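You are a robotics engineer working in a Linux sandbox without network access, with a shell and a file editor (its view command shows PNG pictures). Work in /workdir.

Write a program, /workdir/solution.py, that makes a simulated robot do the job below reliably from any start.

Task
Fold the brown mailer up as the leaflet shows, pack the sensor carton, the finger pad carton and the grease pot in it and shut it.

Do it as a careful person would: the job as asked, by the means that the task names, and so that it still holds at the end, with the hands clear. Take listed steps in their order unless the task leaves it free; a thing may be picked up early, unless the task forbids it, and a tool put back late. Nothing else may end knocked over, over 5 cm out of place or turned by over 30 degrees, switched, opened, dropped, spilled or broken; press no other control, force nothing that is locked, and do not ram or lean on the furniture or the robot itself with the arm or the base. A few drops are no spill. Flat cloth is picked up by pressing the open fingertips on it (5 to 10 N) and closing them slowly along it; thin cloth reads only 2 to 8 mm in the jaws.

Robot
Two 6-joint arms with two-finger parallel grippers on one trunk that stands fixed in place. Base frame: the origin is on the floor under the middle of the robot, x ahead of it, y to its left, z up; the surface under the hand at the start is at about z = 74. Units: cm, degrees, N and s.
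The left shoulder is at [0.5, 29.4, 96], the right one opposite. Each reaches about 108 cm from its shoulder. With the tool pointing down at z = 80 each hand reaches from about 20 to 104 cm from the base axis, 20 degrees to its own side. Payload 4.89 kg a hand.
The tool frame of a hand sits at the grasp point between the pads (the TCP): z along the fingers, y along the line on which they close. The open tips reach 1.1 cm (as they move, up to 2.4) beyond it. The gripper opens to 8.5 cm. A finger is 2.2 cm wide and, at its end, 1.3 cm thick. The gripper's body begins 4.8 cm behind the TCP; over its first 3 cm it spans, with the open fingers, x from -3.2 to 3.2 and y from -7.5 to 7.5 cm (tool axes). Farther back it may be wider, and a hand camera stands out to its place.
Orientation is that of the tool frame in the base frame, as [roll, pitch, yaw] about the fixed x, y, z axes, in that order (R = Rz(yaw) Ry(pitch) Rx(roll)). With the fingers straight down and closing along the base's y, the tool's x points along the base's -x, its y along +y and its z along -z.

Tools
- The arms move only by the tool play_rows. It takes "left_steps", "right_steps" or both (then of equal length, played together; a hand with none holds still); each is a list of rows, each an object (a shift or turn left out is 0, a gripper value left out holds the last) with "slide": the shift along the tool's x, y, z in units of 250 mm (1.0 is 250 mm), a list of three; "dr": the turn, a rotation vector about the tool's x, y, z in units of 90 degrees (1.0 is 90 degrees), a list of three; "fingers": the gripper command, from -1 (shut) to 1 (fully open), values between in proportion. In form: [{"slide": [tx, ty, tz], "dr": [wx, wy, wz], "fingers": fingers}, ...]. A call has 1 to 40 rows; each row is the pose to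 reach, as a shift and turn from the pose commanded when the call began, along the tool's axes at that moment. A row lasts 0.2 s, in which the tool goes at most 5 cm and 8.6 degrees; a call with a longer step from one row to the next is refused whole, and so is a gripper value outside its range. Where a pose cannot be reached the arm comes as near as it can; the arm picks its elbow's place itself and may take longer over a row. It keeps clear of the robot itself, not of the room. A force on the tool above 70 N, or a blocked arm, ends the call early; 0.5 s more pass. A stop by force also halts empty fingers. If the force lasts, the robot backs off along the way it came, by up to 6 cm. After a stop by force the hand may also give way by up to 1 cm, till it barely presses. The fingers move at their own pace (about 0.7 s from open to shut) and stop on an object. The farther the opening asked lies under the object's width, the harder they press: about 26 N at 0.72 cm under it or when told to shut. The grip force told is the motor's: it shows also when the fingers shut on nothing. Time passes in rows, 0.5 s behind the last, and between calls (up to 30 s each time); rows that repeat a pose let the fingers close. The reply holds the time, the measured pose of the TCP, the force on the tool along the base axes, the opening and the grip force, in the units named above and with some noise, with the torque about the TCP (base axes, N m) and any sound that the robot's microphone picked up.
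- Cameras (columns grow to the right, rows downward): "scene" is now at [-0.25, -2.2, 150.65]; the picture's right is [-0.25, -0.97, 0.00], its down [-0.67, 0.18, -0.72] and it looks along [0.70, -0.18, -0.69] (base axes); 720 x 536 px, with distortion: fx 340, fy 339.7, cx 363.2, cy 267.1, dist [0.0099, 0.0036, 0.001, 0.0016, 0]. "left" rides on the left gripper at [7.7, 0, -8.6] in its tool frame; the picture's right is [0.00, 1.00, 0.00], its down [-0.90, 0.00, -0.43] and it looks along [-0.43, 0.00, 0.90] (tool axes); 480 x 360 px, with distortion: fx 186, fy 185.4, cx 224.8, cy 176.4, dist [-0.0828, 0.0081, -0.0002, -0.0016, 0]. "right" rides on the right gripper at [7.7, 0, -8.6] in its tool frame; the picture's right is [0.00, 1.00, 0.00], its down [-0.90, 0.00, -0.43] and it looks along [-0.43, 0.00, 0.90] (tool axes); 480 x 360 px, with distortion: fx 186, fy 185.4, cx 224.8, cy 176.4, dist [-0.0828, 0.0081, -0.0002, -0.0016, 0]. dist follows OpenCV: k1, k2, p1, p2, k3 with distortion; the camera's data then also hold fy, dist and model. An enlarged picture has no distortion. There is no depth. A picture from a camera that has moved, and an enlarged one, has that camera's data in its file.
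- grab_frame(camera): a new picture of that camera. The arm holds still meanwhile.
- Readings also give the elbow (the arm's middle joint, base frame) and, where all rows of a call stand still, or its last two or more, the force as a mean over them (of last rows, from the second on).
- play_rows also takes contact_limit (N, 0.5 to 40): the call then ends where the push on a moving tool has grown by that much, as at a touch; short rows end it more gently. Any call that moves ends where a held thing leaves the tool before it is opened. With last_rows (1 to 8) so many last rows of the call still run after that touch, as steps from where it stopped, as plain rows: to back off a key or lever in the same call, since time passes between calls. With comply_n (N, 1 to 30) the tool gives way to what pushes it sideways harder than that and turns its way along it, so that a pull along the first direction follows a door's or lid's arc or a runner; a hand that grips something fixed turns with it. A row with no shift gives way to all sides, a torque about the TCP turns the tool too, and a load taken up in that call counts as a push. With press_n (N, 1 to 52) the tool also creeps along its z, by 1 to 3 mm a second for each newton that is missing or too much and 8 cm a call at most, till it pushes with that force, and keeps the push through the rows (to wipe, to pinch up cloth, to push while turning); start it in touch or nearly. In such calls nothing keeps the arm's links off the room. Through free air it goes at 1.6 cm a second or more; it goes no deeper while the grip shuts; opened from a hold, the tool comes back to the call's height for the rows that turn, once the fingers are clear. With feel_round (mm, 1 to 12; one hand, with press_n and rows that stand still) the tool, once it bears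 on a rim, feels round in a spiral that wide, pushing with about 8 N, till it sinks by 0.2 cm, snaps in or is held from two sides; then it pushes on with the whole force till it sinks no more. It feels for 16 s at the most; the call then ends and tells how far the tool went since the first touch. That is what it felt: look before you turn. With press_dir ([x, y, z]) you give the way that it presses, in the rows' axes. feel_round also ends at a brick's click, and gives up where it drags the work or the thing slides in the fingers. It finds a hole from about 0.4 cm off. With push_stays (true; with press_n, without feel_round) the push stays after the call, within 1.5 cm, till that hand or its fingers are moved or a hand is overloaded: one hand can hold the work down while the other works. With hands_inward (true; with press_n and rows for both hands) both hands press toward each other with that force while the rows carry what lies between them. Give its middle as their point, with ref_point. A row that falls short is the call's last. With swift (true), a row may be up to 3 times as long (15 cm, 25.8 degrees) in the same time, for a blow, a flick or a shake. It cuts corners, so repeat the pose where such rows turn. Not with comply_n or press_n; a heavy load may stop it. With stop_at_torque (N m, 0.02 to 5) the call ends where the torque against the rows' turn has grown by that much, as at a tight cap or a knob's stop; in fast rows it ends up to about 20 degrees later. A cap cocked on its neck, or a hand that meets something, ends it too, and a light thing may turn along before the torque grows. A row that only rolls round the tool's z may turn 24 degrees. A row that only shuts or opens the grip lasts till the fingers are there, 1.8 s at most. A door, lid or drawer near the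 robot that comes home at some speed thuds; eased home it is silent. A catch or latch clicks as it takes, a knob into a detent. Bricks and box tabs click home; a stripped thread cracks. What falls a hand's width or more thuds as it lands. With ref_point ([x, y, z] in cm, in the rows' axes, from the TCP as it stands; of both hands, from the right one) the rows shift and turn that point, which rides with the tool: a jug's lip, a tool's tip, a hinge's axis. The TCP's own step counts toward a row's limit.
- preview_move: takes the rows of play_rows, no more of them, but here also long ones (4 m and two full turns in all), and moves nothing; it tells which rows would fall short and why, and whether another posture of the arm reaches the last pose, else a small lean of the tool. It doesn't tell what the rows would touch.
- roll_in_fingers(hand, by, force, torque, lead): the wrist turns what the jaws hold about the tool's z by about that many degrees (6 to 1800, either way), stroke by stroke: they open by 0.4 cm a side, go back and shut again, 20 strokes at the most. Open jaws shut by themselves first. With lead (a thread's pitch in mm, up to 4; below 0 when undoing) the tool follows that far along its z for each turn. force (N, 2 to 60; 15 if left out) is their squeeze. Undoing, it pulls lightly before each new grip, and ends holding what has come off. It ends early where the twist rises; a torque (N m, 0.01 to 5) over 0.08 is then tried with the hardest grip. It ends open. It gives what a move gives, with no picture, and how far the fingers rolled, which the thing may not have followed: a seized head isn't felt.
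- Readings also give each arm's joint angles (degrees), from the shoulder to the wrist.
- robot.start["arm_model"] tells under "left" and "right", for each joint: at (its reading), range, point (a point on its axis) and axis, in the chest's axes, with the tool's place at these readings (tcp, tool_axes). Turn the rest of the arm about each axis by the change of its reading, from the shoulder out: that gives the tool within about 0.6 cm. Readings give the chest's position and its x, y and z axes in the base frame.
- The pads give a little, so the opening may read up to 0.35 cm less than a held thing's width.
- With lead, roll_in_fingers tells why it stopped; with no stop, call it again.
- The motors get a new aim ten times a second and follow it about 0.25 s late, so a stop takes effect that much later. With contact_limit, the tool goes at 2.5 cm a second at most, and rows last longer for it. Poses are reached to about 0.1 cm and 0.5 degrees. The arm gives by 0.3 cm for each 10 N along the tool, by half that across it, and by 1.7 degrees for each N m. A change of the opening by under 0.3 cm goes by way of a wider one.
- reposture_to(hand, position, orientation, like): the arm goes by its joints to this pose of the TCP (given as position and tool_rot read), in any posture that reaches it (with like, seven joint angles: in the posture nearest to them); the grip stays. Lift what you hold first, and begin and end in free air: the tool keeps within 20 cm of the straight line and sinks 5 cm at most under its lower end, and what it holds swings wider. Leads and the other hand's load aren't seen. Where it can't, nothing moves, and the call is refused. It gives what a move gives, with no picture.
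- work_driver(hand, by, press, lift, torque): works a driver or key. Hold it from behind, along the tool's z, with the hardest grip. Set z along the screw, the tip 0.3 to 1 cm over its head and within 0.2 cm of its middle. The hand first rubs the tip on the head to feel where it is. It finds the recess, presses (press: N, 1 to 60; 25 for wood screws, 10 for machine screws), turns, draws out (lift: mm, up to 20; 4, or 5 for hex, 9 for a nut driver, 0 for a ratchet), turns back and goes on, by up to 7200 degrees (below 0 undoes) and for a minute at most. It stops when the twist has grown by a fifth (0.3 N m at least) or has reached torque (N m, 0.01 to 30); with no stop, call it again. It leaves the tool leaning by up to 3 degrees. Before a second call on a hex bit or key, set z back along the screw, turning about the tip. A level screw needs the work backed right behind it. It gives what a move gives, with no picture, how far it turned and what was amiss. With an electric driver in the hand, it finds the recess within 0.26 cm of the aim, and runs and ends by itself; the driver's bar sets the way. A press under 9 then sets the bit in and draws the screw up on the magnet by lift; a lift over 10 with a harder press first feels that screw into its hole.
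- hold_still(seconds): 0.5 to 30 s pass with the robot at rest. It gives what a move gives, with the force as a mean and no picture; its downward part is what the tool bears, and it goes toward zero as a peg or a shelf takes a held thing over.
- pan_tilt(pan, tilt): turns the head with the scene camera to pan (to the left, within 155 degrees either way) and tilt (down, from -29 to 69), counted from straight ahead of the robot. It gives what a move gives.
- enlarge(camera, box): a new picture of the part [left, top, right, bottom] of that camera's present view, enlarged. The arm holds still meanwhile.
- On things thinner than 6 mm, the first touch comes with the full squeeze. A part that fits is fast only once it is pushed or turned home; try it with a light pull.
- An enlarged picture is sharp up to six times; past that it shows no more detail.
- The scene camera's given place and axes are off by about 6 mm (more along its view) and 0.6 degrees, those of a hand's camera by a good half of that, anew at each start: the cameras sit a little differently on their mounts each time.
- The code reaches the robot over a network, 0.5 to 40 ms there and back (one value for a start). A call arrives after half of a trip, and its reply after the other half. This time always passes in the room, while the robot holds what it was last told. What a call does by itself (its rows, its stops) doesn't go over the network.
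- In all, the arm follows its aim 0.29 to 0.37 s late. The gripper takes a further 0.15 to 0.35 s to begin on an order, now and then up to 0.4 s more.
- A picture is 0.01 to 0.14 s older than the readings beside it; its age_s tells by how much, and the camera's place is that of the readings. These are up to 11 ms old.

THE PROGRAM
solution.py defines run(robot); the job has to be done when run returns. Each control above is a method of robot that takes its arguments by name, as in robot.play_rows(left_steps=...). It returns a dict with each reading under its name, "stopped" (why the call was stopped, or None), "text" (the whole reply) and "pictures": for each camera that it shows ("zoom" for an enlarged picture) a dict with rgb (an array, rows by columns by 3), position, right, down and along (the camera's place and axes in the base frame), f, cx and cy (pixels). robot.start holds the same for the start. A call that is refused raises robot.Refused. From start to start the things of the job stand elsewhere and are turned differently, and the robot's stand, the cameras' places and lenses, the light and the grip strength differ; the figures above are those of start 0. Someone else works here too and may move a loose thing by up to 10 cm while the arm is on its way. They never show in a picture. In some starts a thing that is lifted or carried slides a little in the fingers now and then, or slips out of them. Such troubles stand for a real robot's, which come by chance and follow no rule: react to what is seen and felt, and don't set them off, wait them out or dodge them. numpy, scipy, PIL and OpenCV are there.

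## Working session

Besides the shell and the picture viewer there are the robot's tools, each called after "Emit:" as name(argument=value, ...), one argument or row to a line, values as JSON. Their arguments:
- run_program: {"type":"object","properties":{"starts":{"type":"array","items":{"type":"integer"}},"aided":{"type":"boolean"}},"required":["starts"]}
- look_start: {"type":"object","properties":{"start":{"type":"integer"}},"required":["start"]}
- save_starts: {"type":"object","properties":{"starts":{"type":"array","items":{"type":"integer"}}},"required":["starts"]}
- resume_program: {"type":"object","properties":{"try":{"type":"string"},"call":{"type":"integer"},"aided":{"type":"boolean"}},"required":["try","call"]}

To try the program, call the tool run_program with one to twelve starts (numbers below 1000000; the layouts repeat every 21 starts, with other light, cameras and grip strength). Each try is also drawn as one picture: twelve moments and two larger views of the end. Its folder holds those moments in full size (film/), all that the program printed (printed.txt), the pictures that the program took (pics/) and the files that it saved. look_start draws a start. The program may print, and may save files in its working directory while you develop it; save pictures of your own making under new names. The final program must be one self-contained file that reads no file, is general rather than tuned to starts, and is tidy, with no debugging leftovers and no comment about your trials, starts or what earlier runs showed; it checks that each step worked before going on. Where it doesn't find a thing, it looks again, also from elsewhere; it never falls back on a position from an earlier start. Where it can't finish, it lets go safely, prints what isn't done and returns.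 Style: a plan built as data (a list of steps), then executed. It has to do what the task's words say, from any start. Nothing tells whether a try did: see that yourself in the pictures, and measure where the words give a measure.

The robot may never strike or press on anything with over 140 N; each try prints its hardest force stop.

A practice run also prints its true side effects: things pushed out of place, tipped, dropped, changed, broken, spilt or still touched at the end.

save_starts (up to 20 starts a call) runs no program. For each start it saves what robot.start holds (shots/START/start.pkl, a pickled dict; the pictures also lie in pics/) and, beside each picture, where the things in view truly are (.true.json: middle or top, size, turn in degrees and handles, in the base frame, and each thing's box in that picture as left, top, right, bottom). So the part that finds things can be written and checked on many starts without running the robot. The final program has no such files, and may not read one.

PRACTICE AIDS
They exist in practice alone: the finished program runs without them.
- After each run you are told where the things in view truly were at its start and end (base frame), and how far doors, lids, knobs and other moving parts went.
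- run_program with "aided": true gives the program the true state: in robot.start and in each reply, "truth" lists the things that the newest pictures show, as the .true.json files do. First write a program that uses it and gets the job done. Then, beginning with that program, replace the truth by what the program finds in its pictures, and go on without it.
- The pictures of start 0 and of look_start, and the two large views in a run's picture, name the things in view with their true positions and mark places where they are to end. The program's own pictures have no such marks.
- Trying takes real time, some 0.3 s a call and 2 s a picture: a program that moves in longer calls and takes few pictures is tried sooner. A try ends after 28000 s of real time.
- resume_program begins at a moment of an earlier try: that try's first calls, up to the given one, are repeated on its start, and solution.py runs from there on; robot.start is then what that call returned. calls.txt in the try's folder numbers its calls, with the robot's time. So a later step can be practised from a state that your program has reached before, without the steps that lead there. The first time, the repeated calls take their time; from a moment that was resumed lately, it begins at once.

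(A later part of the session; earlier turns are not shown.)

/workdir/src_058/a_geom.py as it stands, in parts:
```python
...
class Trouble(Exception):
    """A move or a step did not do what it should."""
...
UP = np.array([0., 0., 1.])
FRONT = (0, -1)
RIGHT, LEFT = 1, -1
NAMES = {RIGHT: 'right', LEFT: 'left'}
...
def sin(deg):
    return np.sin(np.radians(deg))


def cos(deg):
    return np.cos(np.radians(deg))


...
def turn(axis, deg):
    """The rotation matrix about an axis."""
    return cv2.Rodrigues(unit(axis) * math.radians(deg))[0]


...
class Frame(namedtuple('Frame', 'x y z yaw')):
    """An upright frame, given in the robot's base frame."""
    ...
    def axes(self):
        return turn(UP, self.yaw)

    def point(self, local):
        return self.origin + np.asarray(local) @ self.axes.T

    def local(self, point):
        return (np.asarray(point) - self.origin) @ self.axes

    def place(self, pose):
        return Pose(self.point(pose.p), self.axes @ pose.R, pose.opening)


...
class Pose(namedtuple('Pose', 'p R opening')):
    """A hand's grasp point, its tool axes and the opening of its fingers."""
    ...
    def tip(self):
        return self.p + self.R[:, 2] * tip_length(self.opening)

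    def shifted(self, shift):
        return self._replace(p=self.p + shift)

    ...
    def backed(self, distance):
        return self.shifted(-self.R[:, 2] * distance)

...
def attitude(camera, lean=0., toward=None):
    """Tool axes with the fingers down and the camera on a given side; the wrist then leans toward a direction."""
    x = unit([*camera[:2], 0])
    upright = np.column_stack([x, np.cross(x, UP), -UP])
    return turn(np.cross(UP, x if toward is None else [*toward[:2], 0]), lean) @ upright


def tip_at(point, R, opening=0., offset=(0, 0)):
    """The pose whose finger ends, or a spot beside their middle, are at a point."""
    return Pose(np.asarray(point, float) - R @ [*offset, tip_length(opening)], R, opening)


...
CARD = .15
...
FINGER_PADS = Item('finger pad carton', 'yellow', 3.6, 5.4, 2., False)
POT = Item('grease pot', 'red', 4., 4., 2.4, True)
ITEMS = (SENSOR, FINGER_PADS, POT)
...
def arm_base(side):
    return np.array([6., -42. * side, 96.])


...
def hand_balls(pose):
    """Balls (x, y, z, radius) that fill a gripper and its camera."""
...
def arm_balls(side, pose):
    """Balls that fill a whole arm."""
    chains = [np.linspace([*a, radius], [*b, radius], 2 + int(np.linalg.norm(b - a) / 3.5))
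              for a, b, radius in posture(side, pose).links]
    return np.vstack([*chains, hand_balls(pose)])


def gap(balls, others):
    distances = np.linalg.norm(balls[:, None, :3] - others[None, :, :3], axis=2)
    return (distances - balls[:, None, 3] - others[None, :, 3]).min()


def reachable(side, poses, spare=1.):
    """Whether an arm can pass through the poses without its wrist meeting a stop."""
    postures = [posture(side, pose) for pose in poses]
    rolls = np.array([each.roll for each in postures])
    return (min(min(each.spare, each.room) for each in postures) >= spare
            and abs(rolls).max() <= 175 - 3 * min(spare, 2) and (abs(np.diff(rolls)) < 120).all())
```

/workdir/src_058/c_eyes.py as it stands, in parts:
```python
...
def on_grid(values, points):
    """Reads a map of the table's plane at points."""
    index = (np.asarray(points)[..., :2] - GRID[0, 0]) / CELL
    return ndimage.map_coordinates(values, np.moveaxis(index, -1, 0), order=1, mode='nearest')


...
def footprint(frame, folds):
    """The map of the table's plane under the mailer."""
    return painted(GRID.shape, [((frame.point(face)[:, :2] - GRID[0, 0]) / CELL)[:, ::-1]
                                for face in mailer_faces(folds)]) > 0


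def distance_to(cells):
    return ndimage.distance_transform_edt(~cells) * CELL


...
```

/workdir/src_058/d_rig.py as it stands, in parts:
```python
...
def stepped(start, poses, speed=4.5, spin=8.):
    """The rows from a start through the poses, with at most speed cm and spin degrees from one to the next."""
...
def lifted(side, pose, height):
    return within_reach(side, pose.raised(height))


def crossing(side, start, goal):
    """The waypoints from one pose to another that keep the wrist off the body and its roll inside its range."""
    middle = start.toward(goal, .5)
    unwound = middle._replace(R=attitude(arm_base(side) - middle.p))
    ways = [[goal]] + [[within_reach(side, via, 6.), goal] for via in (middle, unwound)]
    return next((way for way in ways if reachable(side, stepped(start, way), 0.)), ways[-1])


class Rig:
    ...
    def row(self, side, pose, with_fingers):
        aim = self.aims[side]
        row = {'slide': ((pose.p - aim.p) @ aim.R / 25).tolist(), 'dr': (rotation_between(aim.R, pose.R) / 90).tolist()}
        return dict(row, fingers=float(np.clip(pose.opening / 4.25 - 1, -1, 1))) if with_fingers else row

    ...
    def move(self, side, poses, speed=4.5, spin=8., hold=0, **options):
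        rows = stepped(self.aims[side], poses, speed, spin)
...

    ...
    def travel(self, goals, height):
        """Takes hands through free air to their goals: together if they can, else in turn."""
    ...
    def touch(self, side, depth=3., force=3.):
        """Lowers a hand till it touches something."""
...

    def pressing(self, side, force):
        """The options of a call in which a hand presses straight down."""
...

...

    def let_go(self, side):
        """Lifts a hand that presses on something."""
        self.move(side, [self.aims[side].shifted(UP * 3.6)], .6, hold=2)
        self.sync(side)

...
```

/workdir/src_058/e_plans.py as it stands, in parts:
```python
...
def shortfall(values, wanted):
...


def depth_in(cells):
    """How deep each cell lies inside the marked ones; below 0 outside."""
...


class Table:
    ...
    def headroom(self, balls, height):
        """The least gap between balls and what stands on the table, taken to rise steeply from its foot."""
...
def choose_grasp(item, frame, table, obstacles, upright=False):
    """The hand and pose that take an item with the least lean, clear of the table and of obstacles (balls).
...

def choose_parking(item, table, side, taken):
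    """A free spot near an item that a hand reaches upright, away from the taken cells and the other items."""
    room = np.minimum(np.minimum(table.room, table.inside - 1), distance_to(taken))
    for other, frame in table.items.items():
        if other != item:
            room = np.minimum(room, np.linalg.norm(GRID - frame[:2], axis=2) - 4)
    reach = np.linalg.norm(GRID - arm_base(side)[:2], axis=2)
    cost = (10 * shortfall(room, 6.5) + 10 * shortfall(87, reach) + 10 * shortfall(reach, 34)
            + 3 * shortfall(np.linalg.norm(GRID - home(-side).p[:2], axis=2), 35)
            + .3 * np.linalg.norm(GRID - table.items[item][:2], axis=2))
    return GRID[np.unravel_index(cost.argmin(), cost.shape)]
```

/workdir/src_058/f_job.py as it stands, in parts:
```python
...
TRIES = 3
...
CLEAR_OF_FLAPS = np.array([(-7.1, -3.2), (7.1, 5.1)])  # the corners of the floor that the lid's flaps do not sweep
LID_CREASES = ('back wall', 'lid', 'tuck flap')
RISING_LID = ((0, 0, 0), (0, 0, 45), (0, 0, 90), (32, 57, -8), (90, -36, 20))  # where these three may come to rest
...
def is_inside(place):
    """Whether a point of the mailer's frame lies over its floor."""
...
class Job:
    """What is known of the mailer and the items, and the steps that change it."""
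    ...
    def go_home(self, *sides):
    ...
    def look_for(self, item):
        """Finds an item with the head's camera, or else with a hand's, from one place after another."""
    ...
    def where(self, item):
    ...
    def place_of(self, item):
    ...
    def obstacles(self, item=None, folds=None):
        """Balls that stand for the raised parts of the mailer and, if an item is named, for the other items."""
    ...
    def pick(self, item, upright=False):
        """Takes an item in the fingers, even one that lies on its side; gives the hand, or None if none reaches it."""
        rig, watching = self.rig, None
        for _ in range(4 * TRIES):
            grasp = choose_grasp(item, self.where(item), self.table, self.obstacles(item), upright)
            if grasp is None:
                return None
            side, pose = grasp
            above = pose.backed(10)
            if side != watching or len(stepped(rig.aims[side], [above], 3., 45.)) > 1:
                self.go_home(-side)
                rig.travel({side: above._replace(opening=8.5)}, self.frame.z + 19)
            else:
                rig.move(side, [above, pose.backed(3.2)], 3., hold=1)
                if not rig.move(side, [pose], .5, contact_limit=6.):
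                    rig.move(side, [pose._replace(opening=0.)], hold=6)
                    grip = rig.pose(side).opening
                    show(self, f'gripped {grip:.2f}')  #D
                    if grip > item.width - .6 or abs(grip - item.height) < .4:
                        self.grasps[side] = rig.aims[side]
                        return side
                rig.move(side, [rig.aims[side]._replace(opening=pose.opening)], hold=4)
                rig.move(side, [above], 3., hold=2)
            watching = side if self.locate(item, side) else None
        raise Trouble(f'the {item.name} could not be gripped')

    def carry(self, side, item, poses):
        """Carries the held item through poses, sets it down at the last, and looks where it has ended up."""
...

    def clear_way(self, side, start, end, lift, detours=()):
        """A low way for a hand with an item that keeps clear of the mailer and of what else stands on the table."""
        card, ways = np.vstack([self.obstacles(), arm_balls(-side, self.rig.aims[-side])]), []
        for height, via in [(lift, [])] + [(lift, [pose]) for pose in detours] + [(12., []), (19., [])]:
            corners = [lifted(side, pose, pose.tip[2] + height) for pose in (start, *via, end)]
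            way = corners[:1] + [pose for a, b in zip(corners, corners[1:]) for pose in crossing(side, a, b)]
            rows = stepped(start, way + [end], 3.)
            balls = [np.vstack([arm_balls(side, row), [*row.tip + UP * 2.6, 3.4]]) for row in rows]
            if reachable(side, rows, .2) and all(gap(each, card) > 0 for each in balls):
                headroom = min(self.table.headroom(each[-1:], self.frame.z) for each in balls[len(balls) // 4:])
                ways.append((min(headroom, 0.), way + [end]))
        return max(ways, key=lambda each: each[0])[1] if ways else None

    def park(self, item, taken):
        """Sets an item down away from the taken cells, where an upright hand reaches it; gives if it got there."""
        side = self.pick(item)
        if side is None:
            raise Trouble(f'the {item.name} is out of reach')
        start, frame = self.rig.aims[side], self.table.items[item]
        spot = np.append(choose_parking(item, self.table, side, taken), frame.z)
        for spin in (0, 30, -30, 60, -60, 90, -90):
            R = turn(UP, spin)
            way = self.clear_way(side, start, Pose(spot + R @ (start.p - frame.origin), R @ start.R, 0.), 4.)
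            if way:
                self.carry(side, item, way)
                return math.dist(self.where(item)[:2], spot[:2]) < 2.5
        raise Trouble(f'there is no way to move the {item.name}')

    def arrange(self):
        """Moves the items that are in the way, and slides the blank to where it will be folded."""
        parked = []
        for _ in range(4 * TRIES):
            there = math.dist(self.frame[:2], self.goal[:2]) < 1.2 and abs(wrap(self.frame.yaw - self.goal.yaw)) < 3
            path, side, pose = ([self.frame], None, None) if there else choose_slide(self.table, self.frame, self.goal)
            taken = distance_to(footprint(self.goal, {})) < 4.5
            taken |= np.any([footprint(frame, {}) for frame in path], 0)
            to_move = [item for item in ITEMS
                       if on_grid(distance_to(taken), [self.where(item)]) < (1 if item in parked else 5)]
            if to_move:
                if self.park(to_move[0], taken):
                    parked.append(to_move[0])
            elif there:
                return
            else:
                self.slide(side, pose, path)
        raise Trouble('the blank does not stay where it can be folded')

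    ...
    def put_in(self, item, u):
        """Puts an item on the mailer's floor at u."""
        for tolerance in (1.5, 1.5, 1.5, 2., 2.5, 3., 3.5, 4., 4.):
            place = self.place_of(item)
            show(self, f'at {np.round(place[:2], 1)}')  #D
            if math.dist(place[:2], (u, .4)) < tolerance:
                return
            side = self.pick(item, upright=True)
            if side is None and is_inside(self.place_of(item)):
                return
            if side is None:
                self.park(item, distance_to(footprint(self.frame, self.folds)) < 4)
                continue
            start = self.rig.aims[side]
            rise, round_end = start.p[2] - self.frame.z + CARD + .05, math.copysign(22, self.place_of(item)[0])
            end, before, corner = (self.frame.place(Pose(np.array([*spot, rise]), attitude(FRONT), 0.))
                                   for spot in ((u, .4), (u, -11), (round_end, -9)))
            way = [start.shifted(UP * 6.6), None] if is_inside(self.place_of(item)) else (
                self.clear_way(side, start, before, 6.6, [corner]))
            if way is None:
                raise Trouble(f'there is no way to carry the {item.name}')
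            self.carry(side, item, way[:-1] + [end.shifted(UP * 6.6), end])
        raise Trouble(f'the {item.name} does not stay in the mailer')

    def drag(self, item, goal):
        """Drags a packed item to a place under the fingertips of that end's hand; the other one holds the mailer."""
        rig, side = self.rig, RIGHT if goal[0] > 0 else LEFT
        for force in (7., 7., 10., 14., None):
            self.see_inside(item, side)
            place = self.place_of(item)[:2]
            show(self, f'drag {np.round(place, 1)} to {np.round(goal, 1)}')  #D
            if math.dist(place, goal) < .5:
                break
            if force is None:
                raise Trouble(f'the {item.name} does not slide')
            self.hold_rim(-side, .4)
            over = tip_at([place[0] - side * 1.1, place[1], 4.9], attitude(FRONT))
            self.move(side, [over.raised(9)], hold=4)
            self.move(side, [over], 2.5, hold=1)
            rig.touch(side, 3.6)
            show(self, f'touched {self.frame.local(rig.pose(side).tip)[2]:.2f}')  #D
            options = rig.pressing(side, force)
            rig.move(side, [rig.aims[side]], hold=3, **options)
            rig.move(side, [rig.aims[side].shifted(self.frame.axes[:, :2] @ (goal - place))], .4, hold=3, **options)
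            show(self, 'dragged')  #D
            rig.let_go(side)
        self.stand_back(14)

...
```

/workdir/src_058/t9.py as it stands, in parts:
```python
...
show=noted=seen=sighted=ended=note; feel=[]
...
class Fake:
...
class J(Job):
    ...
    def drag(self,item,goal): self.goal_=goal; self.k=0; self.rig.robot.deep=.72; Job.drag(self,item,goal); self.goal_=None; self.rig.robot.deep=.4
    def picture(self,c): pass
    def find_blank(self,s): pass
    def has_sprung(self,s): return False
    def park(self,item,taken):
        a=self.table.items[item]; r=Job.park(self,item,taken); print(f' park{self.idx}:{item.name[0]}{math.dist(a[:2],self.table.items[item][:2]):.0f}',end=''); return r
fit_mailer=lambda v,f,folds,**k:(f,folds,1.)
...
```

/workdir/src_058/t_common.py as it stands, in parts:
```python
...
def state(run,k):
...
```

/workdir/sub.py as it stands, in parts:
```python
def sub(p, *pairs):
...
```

```bash
cd /workdir; python3 - <<'EOF'
from sub import sub
sub('d_rig.py', '''    def let_go(self, side):
''', '''    def drag(self, side, shift, force):
        """Lowers a hand onto a thing, drags that along the table, and lifts off again."""
        self.touch(side, 5.5)
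        options = self.pressing(side, force)
        self.move(side, [self.aims[side]], hold=3, **options)
        self.move(side, [self.aims[side].shifted(shift)], .4, hold=3, **options)
        self.let_go(side)

    def let_go(self, side):
''')
sub('f_job.py', '''            rig.touch(side, 3.6)
            show(self, f'touched {self.frame.local(rig.pose(side).tip)[2]:.2f}')  #D
            options = rig.pressing(side, force)
            rig.move(side, [rig.aims[side]], hold=3, **options)
            rig.move(side, [rig.aims[side].shifted(self.frame.axes[:, :2] @ (goal - place))], .4, hold=3, **options)
            show(self, 'dragged')  #D
            rig.let_go(side)
''','''            self.rig.drag(side, self.frame.axes[:, :2] @ (goal - place), force)
            show(self, 'dragged')  #D
''',
'''        rig, side = self.rig, RIGHT if goal[0] > 0 else LEFT
''','''        side = RIGHT if goal[0] > 0 else LEFT
''',
'''        rig, watching = self.rig, None
        for _ in range(4 * TRIES):
            grasp = choose_grasp(item, self.where(item), self.table, self.obstacles(item), upright)
            if grasp is None:
''','''        rig, watching, aimed_at = self.rig, None, None
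        for _ in range(4 * TRIES):
            frame = self.where(item)
            if aimed_at is None or math.dist(frame[:2], aimed_at[:2]) > .5:
                grasp = choose_grasp(item, frame, self.table, self.obstacles(item), upright)
                aimed_at = frame if watching else None
            if grasp is None:
''',
'''                rig.move(side, [above], 3., hold=2)
            watching''','''                rig.move(side, [above], 3., hold=2)
                aimed_at = None
            watching''',
'''        for height, via in [(lift, [])] + [(lift, [pose]) for pose in detours] + [(12., []), (19., [])]:
            corners = [lifted(side, pose, pose.tip[2] + height) for pose in (start, *via, end)]
            way = corners[:1] + [pose for a, b in zip(corners, corners[1:]) for pose in crossing(side, a, b)]
''','''        routes = [(lift, [])] + [(lift, [pose]) for pose in detours] + [(12., []), (19., [])]
        for first, (height, via) in itertools.product((start, start.backed(6)), routes):
            corners = [lifted(side, first, start.tip[2] + height)]
            corners += [lifted(side, pose, pose.tip[2] + height) for pose in (*via, end)]
            way = [first, corners[0]] + [pose for a, b in zip(corners, corners[1:]) for pose in crossing(side, a, b)]
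''',
'''                ways.append((min(headroom, 0.), way + [end]))
''','''                ways.append((min(headroom, 0.), way[first is start:] + [end]))
''',
'''    def arrange(self):
''','''    def set_free(self, item):
        """Gets an item to where an upright hand can take it: from close by the mailer it is dragged, else carried."""
        taken = footprint(self.frame, self.folds)
        near = on_grid(distance_to(taken), [self.where(item)]) < 6
        choice = near and choose_drag(item, self.where(item), self.table, taken, self.obstacles(item))
        if not choice:
            self.park(item, distance_to(taken) < 4)
            return
        side, pose, shift = choice
        self.go_home(-side)
        self.rig.travel({side: pose.shifted(UP * 4.5)}, self.frame.z + 22)
        self.rig.drag(side, shift, 8.)
        show(self, f'set free {np.round(shift @ self.frame.axes, 1)}')  #D
        self.rig.move(side, [lifted(side, self.rig.aims[side], self.frame.z + 13)._replace(opening=0.)], 3.)
        self.look_for(item)

    def arrange(self):
''',
'''                self.park(item, distance_to(footprint(self.frame, self.folds)) < 4)
                continue
''','''                self.set_free(item)
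                continue
''')
sub('e_plans.py','''def choose_parking(''','''def choose_drag(item, frame, table, taken, obstacles):
    """The hand, its pose on top of an item, and the shift that drags the item away from the taken cells."""
    room = np.minimum(-depth_in(taken), 2 * table.room - 5)
    compass = [np.array([cos(angle), sin(angle), 0.]) for angle in range(0, 360, 30)]
    away = max(compass, key=lambda each: on_grid(room, frame.origin + np.outer((1, 3, 6), each)).sum())
    choices = []
    for side, camera, lean in itertools.product(NAMES, compass, (0, 15, 30)):
        pose = tip_at(frame.origin + UP * (item.height + 1.3 * sin(lean)), attitude(camera, lean, away))
        poses = [pose.shifted(UP * height) for height in (20, 15, 10, 5, 0)] + [pose.shifted(away * 6)]
        if reachable(side, poses):
            clearance = min(gap(arm_balls(side, each), obstacles) for each in poses)
            cost = shortfall(clearance, 1.5) + lean / 30 + np.linalg.norm(pose.p - arm_base(side)) / 50
            if clearance > 0 and table.headroom(hand_balls(poses[-1]), frame.z) > 0:
                choices.append((cost, (side, pose, away * 6)))
    return min(choices, key=lambda choice: choice[0])[1] if choices else None


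def choose_parking(''')
EOF
cat > src/t37.py <<'EOF'
exec(open('/workdir/src/t9.py').read().split('import traceback')[0])
rng=np.random.default_rng(int(sys.argv[1]))
for run in sys.argv[2:]:
    st,table=state(run,14); table.items={ITEMS[i]:Frame(*f) for i,f in st['items']}
    fake=Fake(20); job=J(fake); fake.items={}; job.go_home(*NAMES); job.frame=F=Frame(*st['frame']); job.table=table; job.folds=st['folds']; job.near=st['near']
    taken=footprint(F,job.folds); D=distance_to(taken); res=[]
    while len(res)<45:
        u,v=rng.uniform(-18,18),rng.uniform(-14,9); yaw=rng.uniform(0,180); item=(FINGER_PADS,POT)[len(res)%3==2]
        half=abs(turn(UP,yaw)[:2,:2])@(item.width/2,item.length/2) if not item.round else (2,2)
        f=Frame(*F.point([u,v,0]),F.yaw+yaw)
        if abs(u)<9.2+half[0] and abs(v)<5.2+half[1] or on_grid(table.room,[f.origin])<1.5 or on_grid(D,[f.origin])>6: continue
        keep=table.items[item]; tr=''
        for k in range(5):
            table.items[item]=f; ob=job.obstacles(item); g=choose_grasp(item,f,table,ob,True)
            if g:
                side,start=g; start=start._replace(opening=0.); rise=start.p[2]-74+.2
                before,corner=(F.place(Pose(np.array([*s,rise]),attitude(FRONT),0.)) for s in ((-2.4,-11),(math.copysign(22,u),-9)))
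                tr+='U' if job.clear_way(side,start,before,6.6,[corner]) else 'u!'; break
            c=on_grid(D,[f.origin])<6 and choose_drag(item,f,table,taken,ob)
            if c: f=Frame(*(f.origin+c[2]),f.yaw); tr+='D'+('(edge)' if on_grid(table.room,[f.origin])<2 else ''); continue
            g=choose_grasp(item,f,table,ob)
            if not g: tr+='X!'; break
            side,start=g; start=start._replace(opening=0.); spot=np.append(choose_parking(item,table,side,D<4),74.)
            for spin in (0,30,-30,60,-60,90,-90):
                R=turn(UP,spin)
                if job.clear_way(side,start,Pose(spot+R@(start.p-f.origin),R@start.R,0.),4.): f=Frame(*spot,f.yaw+spin); tr+='P'; break
            else: tr+='p!'; break
        table.items[item]=keep; res.append(tr)
        if not tr.endswith('U') or 'edge' in tr or len(tr)>3: print('  ',item.name[0],round(u,1),round(v,1),round(yaw),tr,flush=True)
    from collections import Counter; print(run,Counter(res),flush=True)
EOF
(timeout 550 ./ot t37.py 1 059_start272 059_start284 059_start278 > /tmp/d1.txt 2>&1 & timeout 550 ./ot t37.py 2 059_start274 059_start287 059_start275 > /tmp/d2.txt 2>&1; wait); cat /tmp/d1.txt /tmp/d2.txt
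```

```text
   g -11.2 -5.0 42 u!
   f -10.8 8.7 136 p!
   g -0.2 8.3 51 X!
   g 12.4 7.6 4 p!
   g 5.2 7.8 63 p!
   f -13.0 8.6 0 p!
   g -8.4 -7.5 148 u!
   f -12.2 -3.8 79 u!
059_start272 Counter({'DU': 17, 'U': 16, 'p!': 4, 'DDU': 3, 'u!': 3, 'X!': 1, 'DPU': 1})
   g -2.5 -7.6 117 u!
   g -1.8 7.3 13 p!
   f -12.4 8.4 164 p!
   f -12.7 8.4 48 p!
   f -8.5 8.2 71 p!
   g 11.8 7.5 173 p!
   f -4.7 -11.0 82 DDDU
   f -9.8 8.7 163 p!
   f 4.6 9.0 108 X!
059_start284 Counter({'DU': 21, 'U': 12, 'p!': 6, 'DPU': 2, 'DDU': 1, 'u!': 1, 'DDDU': 1, 'X!': 1})
   f -6.5 8.6 69 p!
   g 11.8 7.9 148 p!
   g -5.7 7.6 102 p!
   g 6.8 7.3 88 X!
   g -9.0 -8.0 2 u!
   g 5.3 7.7 152 X!
   g 15.6 6.9 153 u!
059_start278 Counter({'U': 20, 'DU': 18, 'p!': 3, 'X!': 2, 'u!': 2})
   f 4.8 8.3 123 X!
   f -6.5 7.3 85 p!
   g 11.9 -2.5 125 u!
   f -4.1 8.4 107 X!
   g 0.2 8.2 41 X!
   g 11.7 -1.4 143 u!
   f -3.4 8.4 109 X!
   g -12.5 -5.0 102 u!
   g -12.5 -4.0 108 u!
   g -7.1 7.7 20 X!
   g -4.5 8.7 132 X!
   g -8.7 -7.7 85 u!
   f -3.3 -11.2 81 DDPU
   f 4.4 7.3 93 p!
059_start274 Counter({'DU': 15, 'U': 14, 'X!': 6, 'u!': 5, 'p!': 2, 'DPU': 1, 'DDPU': 1, 'DDU': 1})
   g 12.0 -2.2 10 u!
   g -11.3 -3.7 154 u!
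   f 3.4 8.5 116 p!
   f -12.2 7.4 152 p!
   g 7.4 8.7 22 X!
   f 2.3 8.7 53 X!
   f 3.2 7.7 99 p!
   f 0.4 8.6 130 X!
059_start287 Counter({'U': 19, 'DU': 17, 'p!': 3, 'X!': 3, 'u!': 2, 'DDU': 1})
   f -2.1 8.7 20 X!
   f -10.6 8.7 54 p!
   g 12.0 7.6 92 p!
   f 9.8 9.0 2 p!
   f 3.6 8.8 52 X!
059_start275 Counter({'DU': 22, 'U': 16, 'p!': 3, 'X!': 2, 'DPU': 2})
```

```bash
cd /workdir; python3 - <<'EOF'
from sub import sub
s=open('/workdir/src/f_job.py').read()
a=s.index("            rows = stepped(start, way + [end], 3.)\n"); b=s.index("        return max(ways, key=lambda each: each[0])[1] if ways else None")
sub('f_job.py', s[a:b], '''            rows, rising = stepped(start, way + [end], 3.), len(stepped(start, way[:2], 3.))
            loads = np.array([[*row.tip + UP * 2.6, 3.4] for row in rows])
            if (reachable(side, rows, .2) and gap(loads[rising - 1:], card) > 0
                    and all(gap(arm_balls(side, row), card) > 0 for row in rows)):
                headroom = self.table.headroom(loads[len(rows) // 4:], self.frame.z)
                ways.append((min(headroom, 0.), way + [end]))
''')
t=open('/workdir/src/t9.py').read()
t=t.replace("    def picture(self,c): pass\n","""    def carry(self,side,item,poses):
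        rows=stepped(self.rig.aims[side],poses,1.); d=on_grid(self.table.inside,[r.tip for r in rows]); k=d.argmin()
        print(f' [{item.name[0]}{self.idx} h{max(r.tip[2] for r in rows)-74:.0f} in{d.min():.0f}'+(f'@{k} n{(d<1).sum()}' if d.min()<2 else '')+']',end=''); Job.carry(self,side,item,poses)
    def picture(self,c): pass
""").replace("print(f' park{self.idx}:{item.name[0]}{math.dist(a[:2],self.table.items[item][:2]):.0f}',end=''); ","")
open('/workdir/src/t9.py','w').write(t)
EOF
(./ot t9.py 0 1 2 3 4 5 6 7 8 9 10 > /tmp/d1.txt 2>&1 & ./ot t9.py 11 12 13 14 15 16 17 18 19 20 > /tmp/d2.txt 2>&1; wait); cat /tmp/d1.txt /tmp/d2.txt
```

```text
0 [g1 h5 in7] [s2 h5 in8] [f2 h5 in25] [s13 h7 in7] [f14 h7 in-4@42 n17] [g15 h7 in5] calls 372 39s
1 [g1 h5 in9] [s2 h5 in14] [f2 h13 in27] [s13 h7 in-6@33 n26] [f14 h7 in2] [g15 h7 in3] calls 369 36s
2 [g1 h5 in8] [s13 h12 in7] [f14 h7 in6] [g15 h7 in2@34 n0] calls 354 32s
3 [g1 h5 in6] [f2 h4 in15] [s13 h7 in6] [f14 h7 in3] [g15 h7 in5] calls 364 46s
4 [g1 h5 in8] [f2 h5 in9] [s13 h7 in8] [f14 h7 in6] [g15 h7 in7] calls 362 36s
5 [g1 h5 in7] [f2 h4 in16] [s13 h7 in6] [f14 h7 in4] [g15 h7 in5] calls 362 29s
6 [g1 h5 in9] [s2 h4 in11] [f2 h5 in15] [s13 h7 in3] [f14 h7 in1@41 n0] [g15 h7 in2] calls 370 35s
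7 [g1 h5 in8] [f2 h5 in14] [s13 h7 in7] [f14 h7 in5] [g15 h7 in6] calls 363 46s
8 [s1 h4 in27] [g1 h5 in6] [f2 h4 in9] [s13 h7 in6] [f14 h7 in4] [g15 h7 in5] calls 370 34s
9 [g1 h5 in12] [f2 h5 in13] [s13 h7 in7] [f14 h7 in4] [g15 h7 in6] calls 362 34s
10 [g1 h5 in23] [s2 h5 in21] [s13 h7 in-4@37 n16] [f14 h7 in5] [g15 h7 in6] calls 361 32s
11 [f1 h4 in12] [g1 h5 in8] [s13 h7 in8] [f14 h12 in7] [g15 h7 in-1@40 n6] calls 362 60s
12 [g1 h5 in8] [s13 h7 in5] [f14 h7 in1@51 n3] [g15 h7 in4] calls 353 29s
13 [g1 h5 in8] [f2 h4 in9] [s13 h7 in8] [f14 h7 in5] [g15 h7 in6] calls 363 45s
14 [g1 h5 in20] [s13 h7 in1@43 n3] [f14 h7 in4] [g15 h7 in5] calls 353 30s
15 [g1 h5 in8] [s2 h5 in8] [f2 h5 in13] [s13 h7 in8] [f14 h7 in6] [g15 h7 in-2@32 n11] calls 371 48s
16 [g1 h5 in7] [s2 h4 in15] [s13 h7 in-6@33 n24] [f14 h7 in3] [g15 h7 in4] calls 363 34s
17 [g1 h5 in8] [s13 h7 in6] [f14 h7 in5] [g15 h7 in0@39 n3] calls 354 35s
18 [f1 h5 in5] [g1 h5 in16] [s13 h7 in5] [f14 h7 in3] [g15 h7 in4] calls 363 41s
19 [g1 h5 in8] [f2 h5 in11] [s13 h7 in9] [f14 h7 in6] [g15 h7 in7] calls 362 33s
20 [g1 h5 in24] [s2 h4 in12] [f2 h4 in16] [s13 h7 in5] [f14 h7 in3] [g15 h7 in4] calls 370 35s
```

```bash
cd /workdir; python3 - <<'EOF'
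from sub import sub
s=open('/workdir/src/f_job.py').read()
a=s.index("    def clear_way("); b=s.index("    def park(")
sub('f_job.py', s[a:b], '''    def clear_way(self, side, start, end, lift, detours=()):
        """A low way for a hand with an item that stays over the table, clear of the mailer and of what stands there."""
        card, ways = np.vstack([self.obstacles(), arm_balls(-side, self.rig.aims[-side])]), []
        routes = [(lift, [])] + [(lift, [pose]) for pose in detours] + [(12., []), (19., [])]
        for first, (height, via) in itertools.product((start, start.backed(6)), routes):
            corners = [lifted(side, pose, start.tip[2] + height) for pose in (first, *via, end)]
            way = [first, corners[0], *(pose for a, b in zip(corners, corners[1:]) for pose in crossing(side, a, b)), end]
            rows, rising = stepped(start, way, 3.), len(stepped(start, way[:2], 3.))
            loads = np.array([[*row.tip + UP * 2.6, 3.4] for row in rows])
            if (reachable(side, rows, .2) and gap(loads[rising - 1:], card) > 0
                    and all(gap(arm_balls(side, row), card) > 0 for row in rows)):
                cost = (2 * shortfall(self.table.headroom(loads[len(rows) // 4:], self.frame.z), 0.)
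                        + shortfall(on_grid(self.table.inside, loads).min(), 5.) + .5 * (height - lift))
                if cost == 0:
                    return way
                ways.append((cost, way))
        return min(ways, key=lambda each: each[0])[1] if ways else None

''')
a=s.index("            start = self.rig.aims[side]\n            rise, round_end"); b=s.index("        raise Trouble(f'the {item.name} does not stay in the mailer')")
sub('f_job.py', s[a:b], '''            start, place = self.rig.aims[side], self.place_of(item)
            over, out = start.p[2] - self.frame.z + CARD + .05 + CARRY_HEIGHT, np.sign(place[0])
            above, before, *detours = (self.frame.place(Pose(np.array([*spot, over]), attitude(FRONT), 0.))
                                       for spot in ((u, .4), (u, -5), (out * 18, -1), (out * 23, 1), (out * 22, -9)))
            way = [start.shifted(UP * CARRY_HEIGHT)] if is_inside(place) else (
                self.clear_way(side, start, before, CARRY_HEIGHT, detours))
            if way is None:
                raise Trouble(f'there is no way to carry the {item.name}')
            self.carry(side, item, way + [above, above.shifted(-UP * CARRY_HEIGHT)])
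''', "LID_CREASES = ", "CARRY_HEIGHT = 6.6\nLID_CREASES = ")
EOF
(./ot t9.py 0 1 2 3 4 5 6 7 8 9 10 > /tmp/d1.txt 2>&1 & ./ot t9.py 11 12 13 14 15 16 17 18 19 20 > /tmp/d2.txt 2>&1; wait); cat /tmp/d1.txt /tmp/d2.txt
```

```text
0 [g1 h5 in7] [s2 h5 in8] [f2 h5 in25] [s13 h7 in8] [f14 h7 in5] [g15 h7 in7] calls 372 34s
1 [g1 h5 in9] [s2 h5 in14] [f2 h13 in27] [s13 h7 in3] [f14 h7 in7] [g15 h7 in8] calls 369 37s
2 [g1 h5 in8] [s13 h7 in10] [f14 h7 in12] [g15 h7 in7] calls 354 32s
3 [g1 h5 in6] [f2 h4 in15] [s13 h7 in11] [f14 h7 in4] [g15 h7 in8] calls 364 45s
4 [g1 h5 in8] [f2 h5 in9] [s13 h7 in13] [f14 h7 in9] [g15 h7 in8] calls 362 30s
5 [g1 h5 in7] [f2 h4 in16] [s13 h7 in7] [f14 h7 in5] [g15 h7 in8] calls 362 30s
6 [g1 h5 in9] [s2 h4 in11] [f2 h5 in15] [s13 h7 in9] [f14 h7 in4] [g15 h7 in8] calls 370 32s
7 [g1 h5 in8] [f2 h5 in14] [s13 h7 in8] [f14 h7 in10] [g15 h7 in8] calls 363 47s
8 [s1 h4 in27] [g1 h5 in6] [f2 h4 in9] [s13 h7 in11] [f14 h7 in9] [g15 h7 in8] calls 370 28s
9 [g1 h5 in12] [f2 h5 in13] [s13 h7 in7] [f14 h7 in5] [g15 h7 in11] calls 362 31s
10 [g1 h5 in23] [s2 h5 in21] [s13 h7 in5] [f14 h7 in6] [g15 h7 in11] calls 361 26s
11 [f1 h4 in12] [g1 h5 in8] [s13 h7 in14] [f14 h7 in12] [g15 h7 in6] calls 362 58s
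12 [g1 h5 in8] [s13 h7 in8] [f14 h7 in9] [g15 h7 in8] calls 353 28s
13 [g1 h5 in8] [f2 h4 in9] [s13 h7 in12] [f14 h7 in8] [g15 h7 in8] calls 363 46s
14 [g1 h5 in20] [s13 h7 in8] [f14 h7 in9] [g15 h7 in11] calls 353 26s
15 [g1 h5 in8] [s2 h5 in8] [f2 h5 in13] [s13 h7 in8] [f14 h7 in11] [g15 h7 in5] calls 371 43s
16 [g1 h5 in7] [s2 h4 in15] [s13 h7 in4] [f14 h7 in8] [g15 h7 in7] calls 363 34s
17 [g1 h5 in8] [s13 h7 in12] [f14 h7 in11] [g15 h7 in6] calls 354 30s
18 [f1 h5 in5] [g1 h5 in16] [s13 h7 in6] [f14 h7 in5] [g15 h7 in9] calls 363 40s
19 [g1 h5 in8] [f2 h5 in11] [s13 h7 in7] [f14 h7 in11] [g15 h7 in8] calls 362 27s
20 [g1 h5 in24] [s2 h4 in12] [f2 h4 in16] [s13 h7 in4] [f14 h7 in4] [g15 h7 in9] calls 370 32s
```

```bash
cd /workdir && ls && ls src && wc -l src/* && cat build && awk 'length>120 {print FILENAME": "FNR": "length}' src/*.py
```

```text
__pycache__
bev.py
build
dev
dt
exp
geo0.py
lg
m0.png
m1.png
mk
mont.py
ot
pics
rect.py
rect_raw.png
runs
sec
shots
show_true.py
solution.py
src
src_042
src_046
src_050
src_053
src_055
src_057
src_058
start0
sub.py
v.png
v2.png
a_geom.py
b_poses.py
c_eyes.py
d_rig.py
e1.py
e2.py
e_plans.py
f_job.py
g_run.py
t1.py
t10.py
t11.py
t12.py
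t13.py
t14.py
t15.py
t16.py
t17.py
t18.py
t19.py
t2.py
t20.py
t21.py
t22.py
t23.py
t24.py
t25.py
t26.py
t27.py
t28.py
t29.py
t3.py
t30.py
t31.py
t32.py
t33.py
t34.py
t35.py
t36.py
t37.py
t4.py
t5.py
t6.py
t7.py
t8.py
t9.py
t_common.py
x_debug.py
   265 src/a_geom.py
   131 src/b_poses.py
   321 src/c_eyes.py
   211 src/d_rig.py
    16 src/e1.py
     8 src/e2.py
   174 src/e_plans.py
   887 src/f_job.py
    61 src/g_run.py
    11 src/t1.py
    11 src/t10.py
     6 src/t11.py
     9 src/t12.py
    15 src/t13.py
    13 src/t14.py
    13 src/t15.py
    20 src/t16.py
    18 src/t17.py
    14 src/t18.py
    13 src/t19.py
    16 src/t2.py
    17 src/t20.py
     5 src/t21.py
     7 src/t22.py
    11 src/t23.py
     5 src/t24.py
    16 src/t25.py
     9 src/t26.py
    12 src/t27.py
     7 src/t28.py
     4 src/t29.py
     9 src/t3.py
     7 src/t30.py
     5 src/t31.py
     8 src/t32.py
     6 src/t33.py
    19 src/t34.py
     2 src/t35.py
    13 src/t36.py
    30 src/t37.py
    17 src/t4.py
     7 src/t5.py
    15 src/t6.py
    43 src/t7.py
    10 src/t8.py
    76 src/t9.py
    31 src/t_common.py
   109 src/x_debug.py
  2733 total
#!/usr/bin/env python3
"""build [final] [until=N] [resume=RUN:STEP]"""
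import sys,glob,re,py_compile,pickle
a=dict((x.split('=')+[''])[:2] for x in sys.argv[1:])
t=''.join(open(f).read() for f in sorted(glob.glob('/workdir/src/[a-g]_*.py')))
if 'final' in a:
    t=''.join(l for l in t.splitlines(True) if not l.rstrip().endswith('#D'))
    t=re.sub(r'\n{4,}','\n\n\n',t)
else:
    st=None
    if 'resume' in a:
        run,k,*n=a['resume'].split(':'); d=glob.glob(f"/workdir/runs/{run}*")[0]; st=pickle.dumps(dict(pickle.load(open(f'{d}/state_{k}.pkl','rb')),index=int((n or [k])[0]))); print('try',d.split('/')[-1],'call',pickle.loads(st)['ncall'])
    t+=open('/workdir/src/x_debug.py').read()+f"RESUME = {st!r}\nUNTIL = {a.get('until',99)}\nTOPPLE = {'topple' in a}\n"
open('/workdir/solution.py','w').write(t); py_compile.compile('/workdir/solution.py',doraise=True); print(len(t.splitlines()),'lines')
src/e1.py: 7: 127
src/e2.py: 7: 198
src/e2.py: 8: 154
src/f_job.py: 213: 191
src/f_job.py: 359: 122
src/f_job.py: 804: 121
src/t10.py: 3: 139
src/t10.py: 6: 173
src/t10.py: 10: 127
src/t11.py: 3: 124
src/t11.py: 4: 167
src/t11.py: 5: 187
src/t11.py: 6: 196
src/t12.py: 8: 160
src/t12.py: 9: 273
src/t13.py: 13: 143
src/t14.py: 7: 147
src/t14.py: 12: 156
src/t15.py: 6: 145
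src/t16.py: 11: 122
src/t16.py: 19: 140
src/t17.py: 10: 183
src/t17.py: 13: 122
src/t17.py: 16: 124
src/t17.py: 17: 177
src/t18.py: 6: 124
src/t18.py: 10: 125
src/t18.py: 12: 132
src/t18.py: 13: 129
src/t19.py: 11: 140
src/t20.py: 2: 163
src/t20.py: 10: 129
src/t20.py: 12: 150
src/t20.py: 15: 176
src/t21.py: 4: 175
src/t22.py: 5: 215
src/t24.py: 2: 125
src/t25.py: 16: 132
src/t26.py: 8: 129
src/t28.py: 7: 235
src/t29.py: 4: 202
src/t3.py: 7: 136
src/t3.py: 8: 123
src/t30.py: 5: 154
src/t32.py: 8: 263
src/t34.py: 16: 142
src/t36.py: 3: 154
src/t36.py: 6: 126
src/t36.py: 9: 147
src/t36.py: 12: 138
src/t37.py: 5: 160
src/t37.py: 11: 127
src/t37.py: 17: 132
src/t37.py: 20: 123
src/t37.py: 26: 135
src/t37.py: 29: 133
src/t4.py: 5: 130
src/t4.py: 9: 509
src/t4.py: 14: 166
src/t4.py: 15: 207
src/t5.py: 3: 125
src/t5.py: 5: 141
src/t5.py: 6: 121
src/t6.py: 10: 135
src/t6.py: 14: 123
src/t7.py: 29: 135
src/t7.py: 30: 159
src/t7.py: 42: 137
src/t8.py: 8: 168
src/t8.py: 10: 260
src/t9.py: 7: 149
src/t9.py: 8: 166
src/t9.py: 12: 136
src/t9.py: 22: 131
src/t9.py: 26: 149
src/t9.py: 36: 150
src/t9.py: 43: 189
src/t9.py: 45: 152
src/t9.py: 50: 130
src/t9.py: 53: 147
src/t9.py: 56: 188
src/t9.py: 70: 190
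src/t9.py: 75: 126
src/t_common.py: 9: 140
src/t_common.py: 16: 127
src/t_common.py: 31: 141
src/x_debug.py: 13: 281
src/x_debug.py: 14: 138
src/x_debug.py: 25: 136
src/x_debug.py: 28: 139
src/x_debug.py: 35: 129
src/x_debug.py: 37: 168
src/x_debug.py: 44: 124
src/x_debug.py: 50: 129
src/x_debug.py: 54: 150
src/x_debug.py: 58: 189
src/x_debug.py: 59: 207
src/x_debug.py: 63: 149
src/x_debug.py: 64: 163
src/x_debug.py: 76: 126
src/x_debug.py: 78: 144
src/x_debug.py: 79: 126
src/x_debug.py: 81: 175
src/x_debug.py: 82: 181
src/x_debug.py: 84: 126
src/x_debug.py: 86: 136
src/x_debug.py: 88: 200
src/x_debug.py: 89: 200
src/x_debug.py: 97: 151
src/x_debug.py: 99: 139
src/x_debug.py: 100: 144
src/x_debug.py: 106: 187
src/x_debug.py: 107: 199
src/x_debug.py: 108: 177
```

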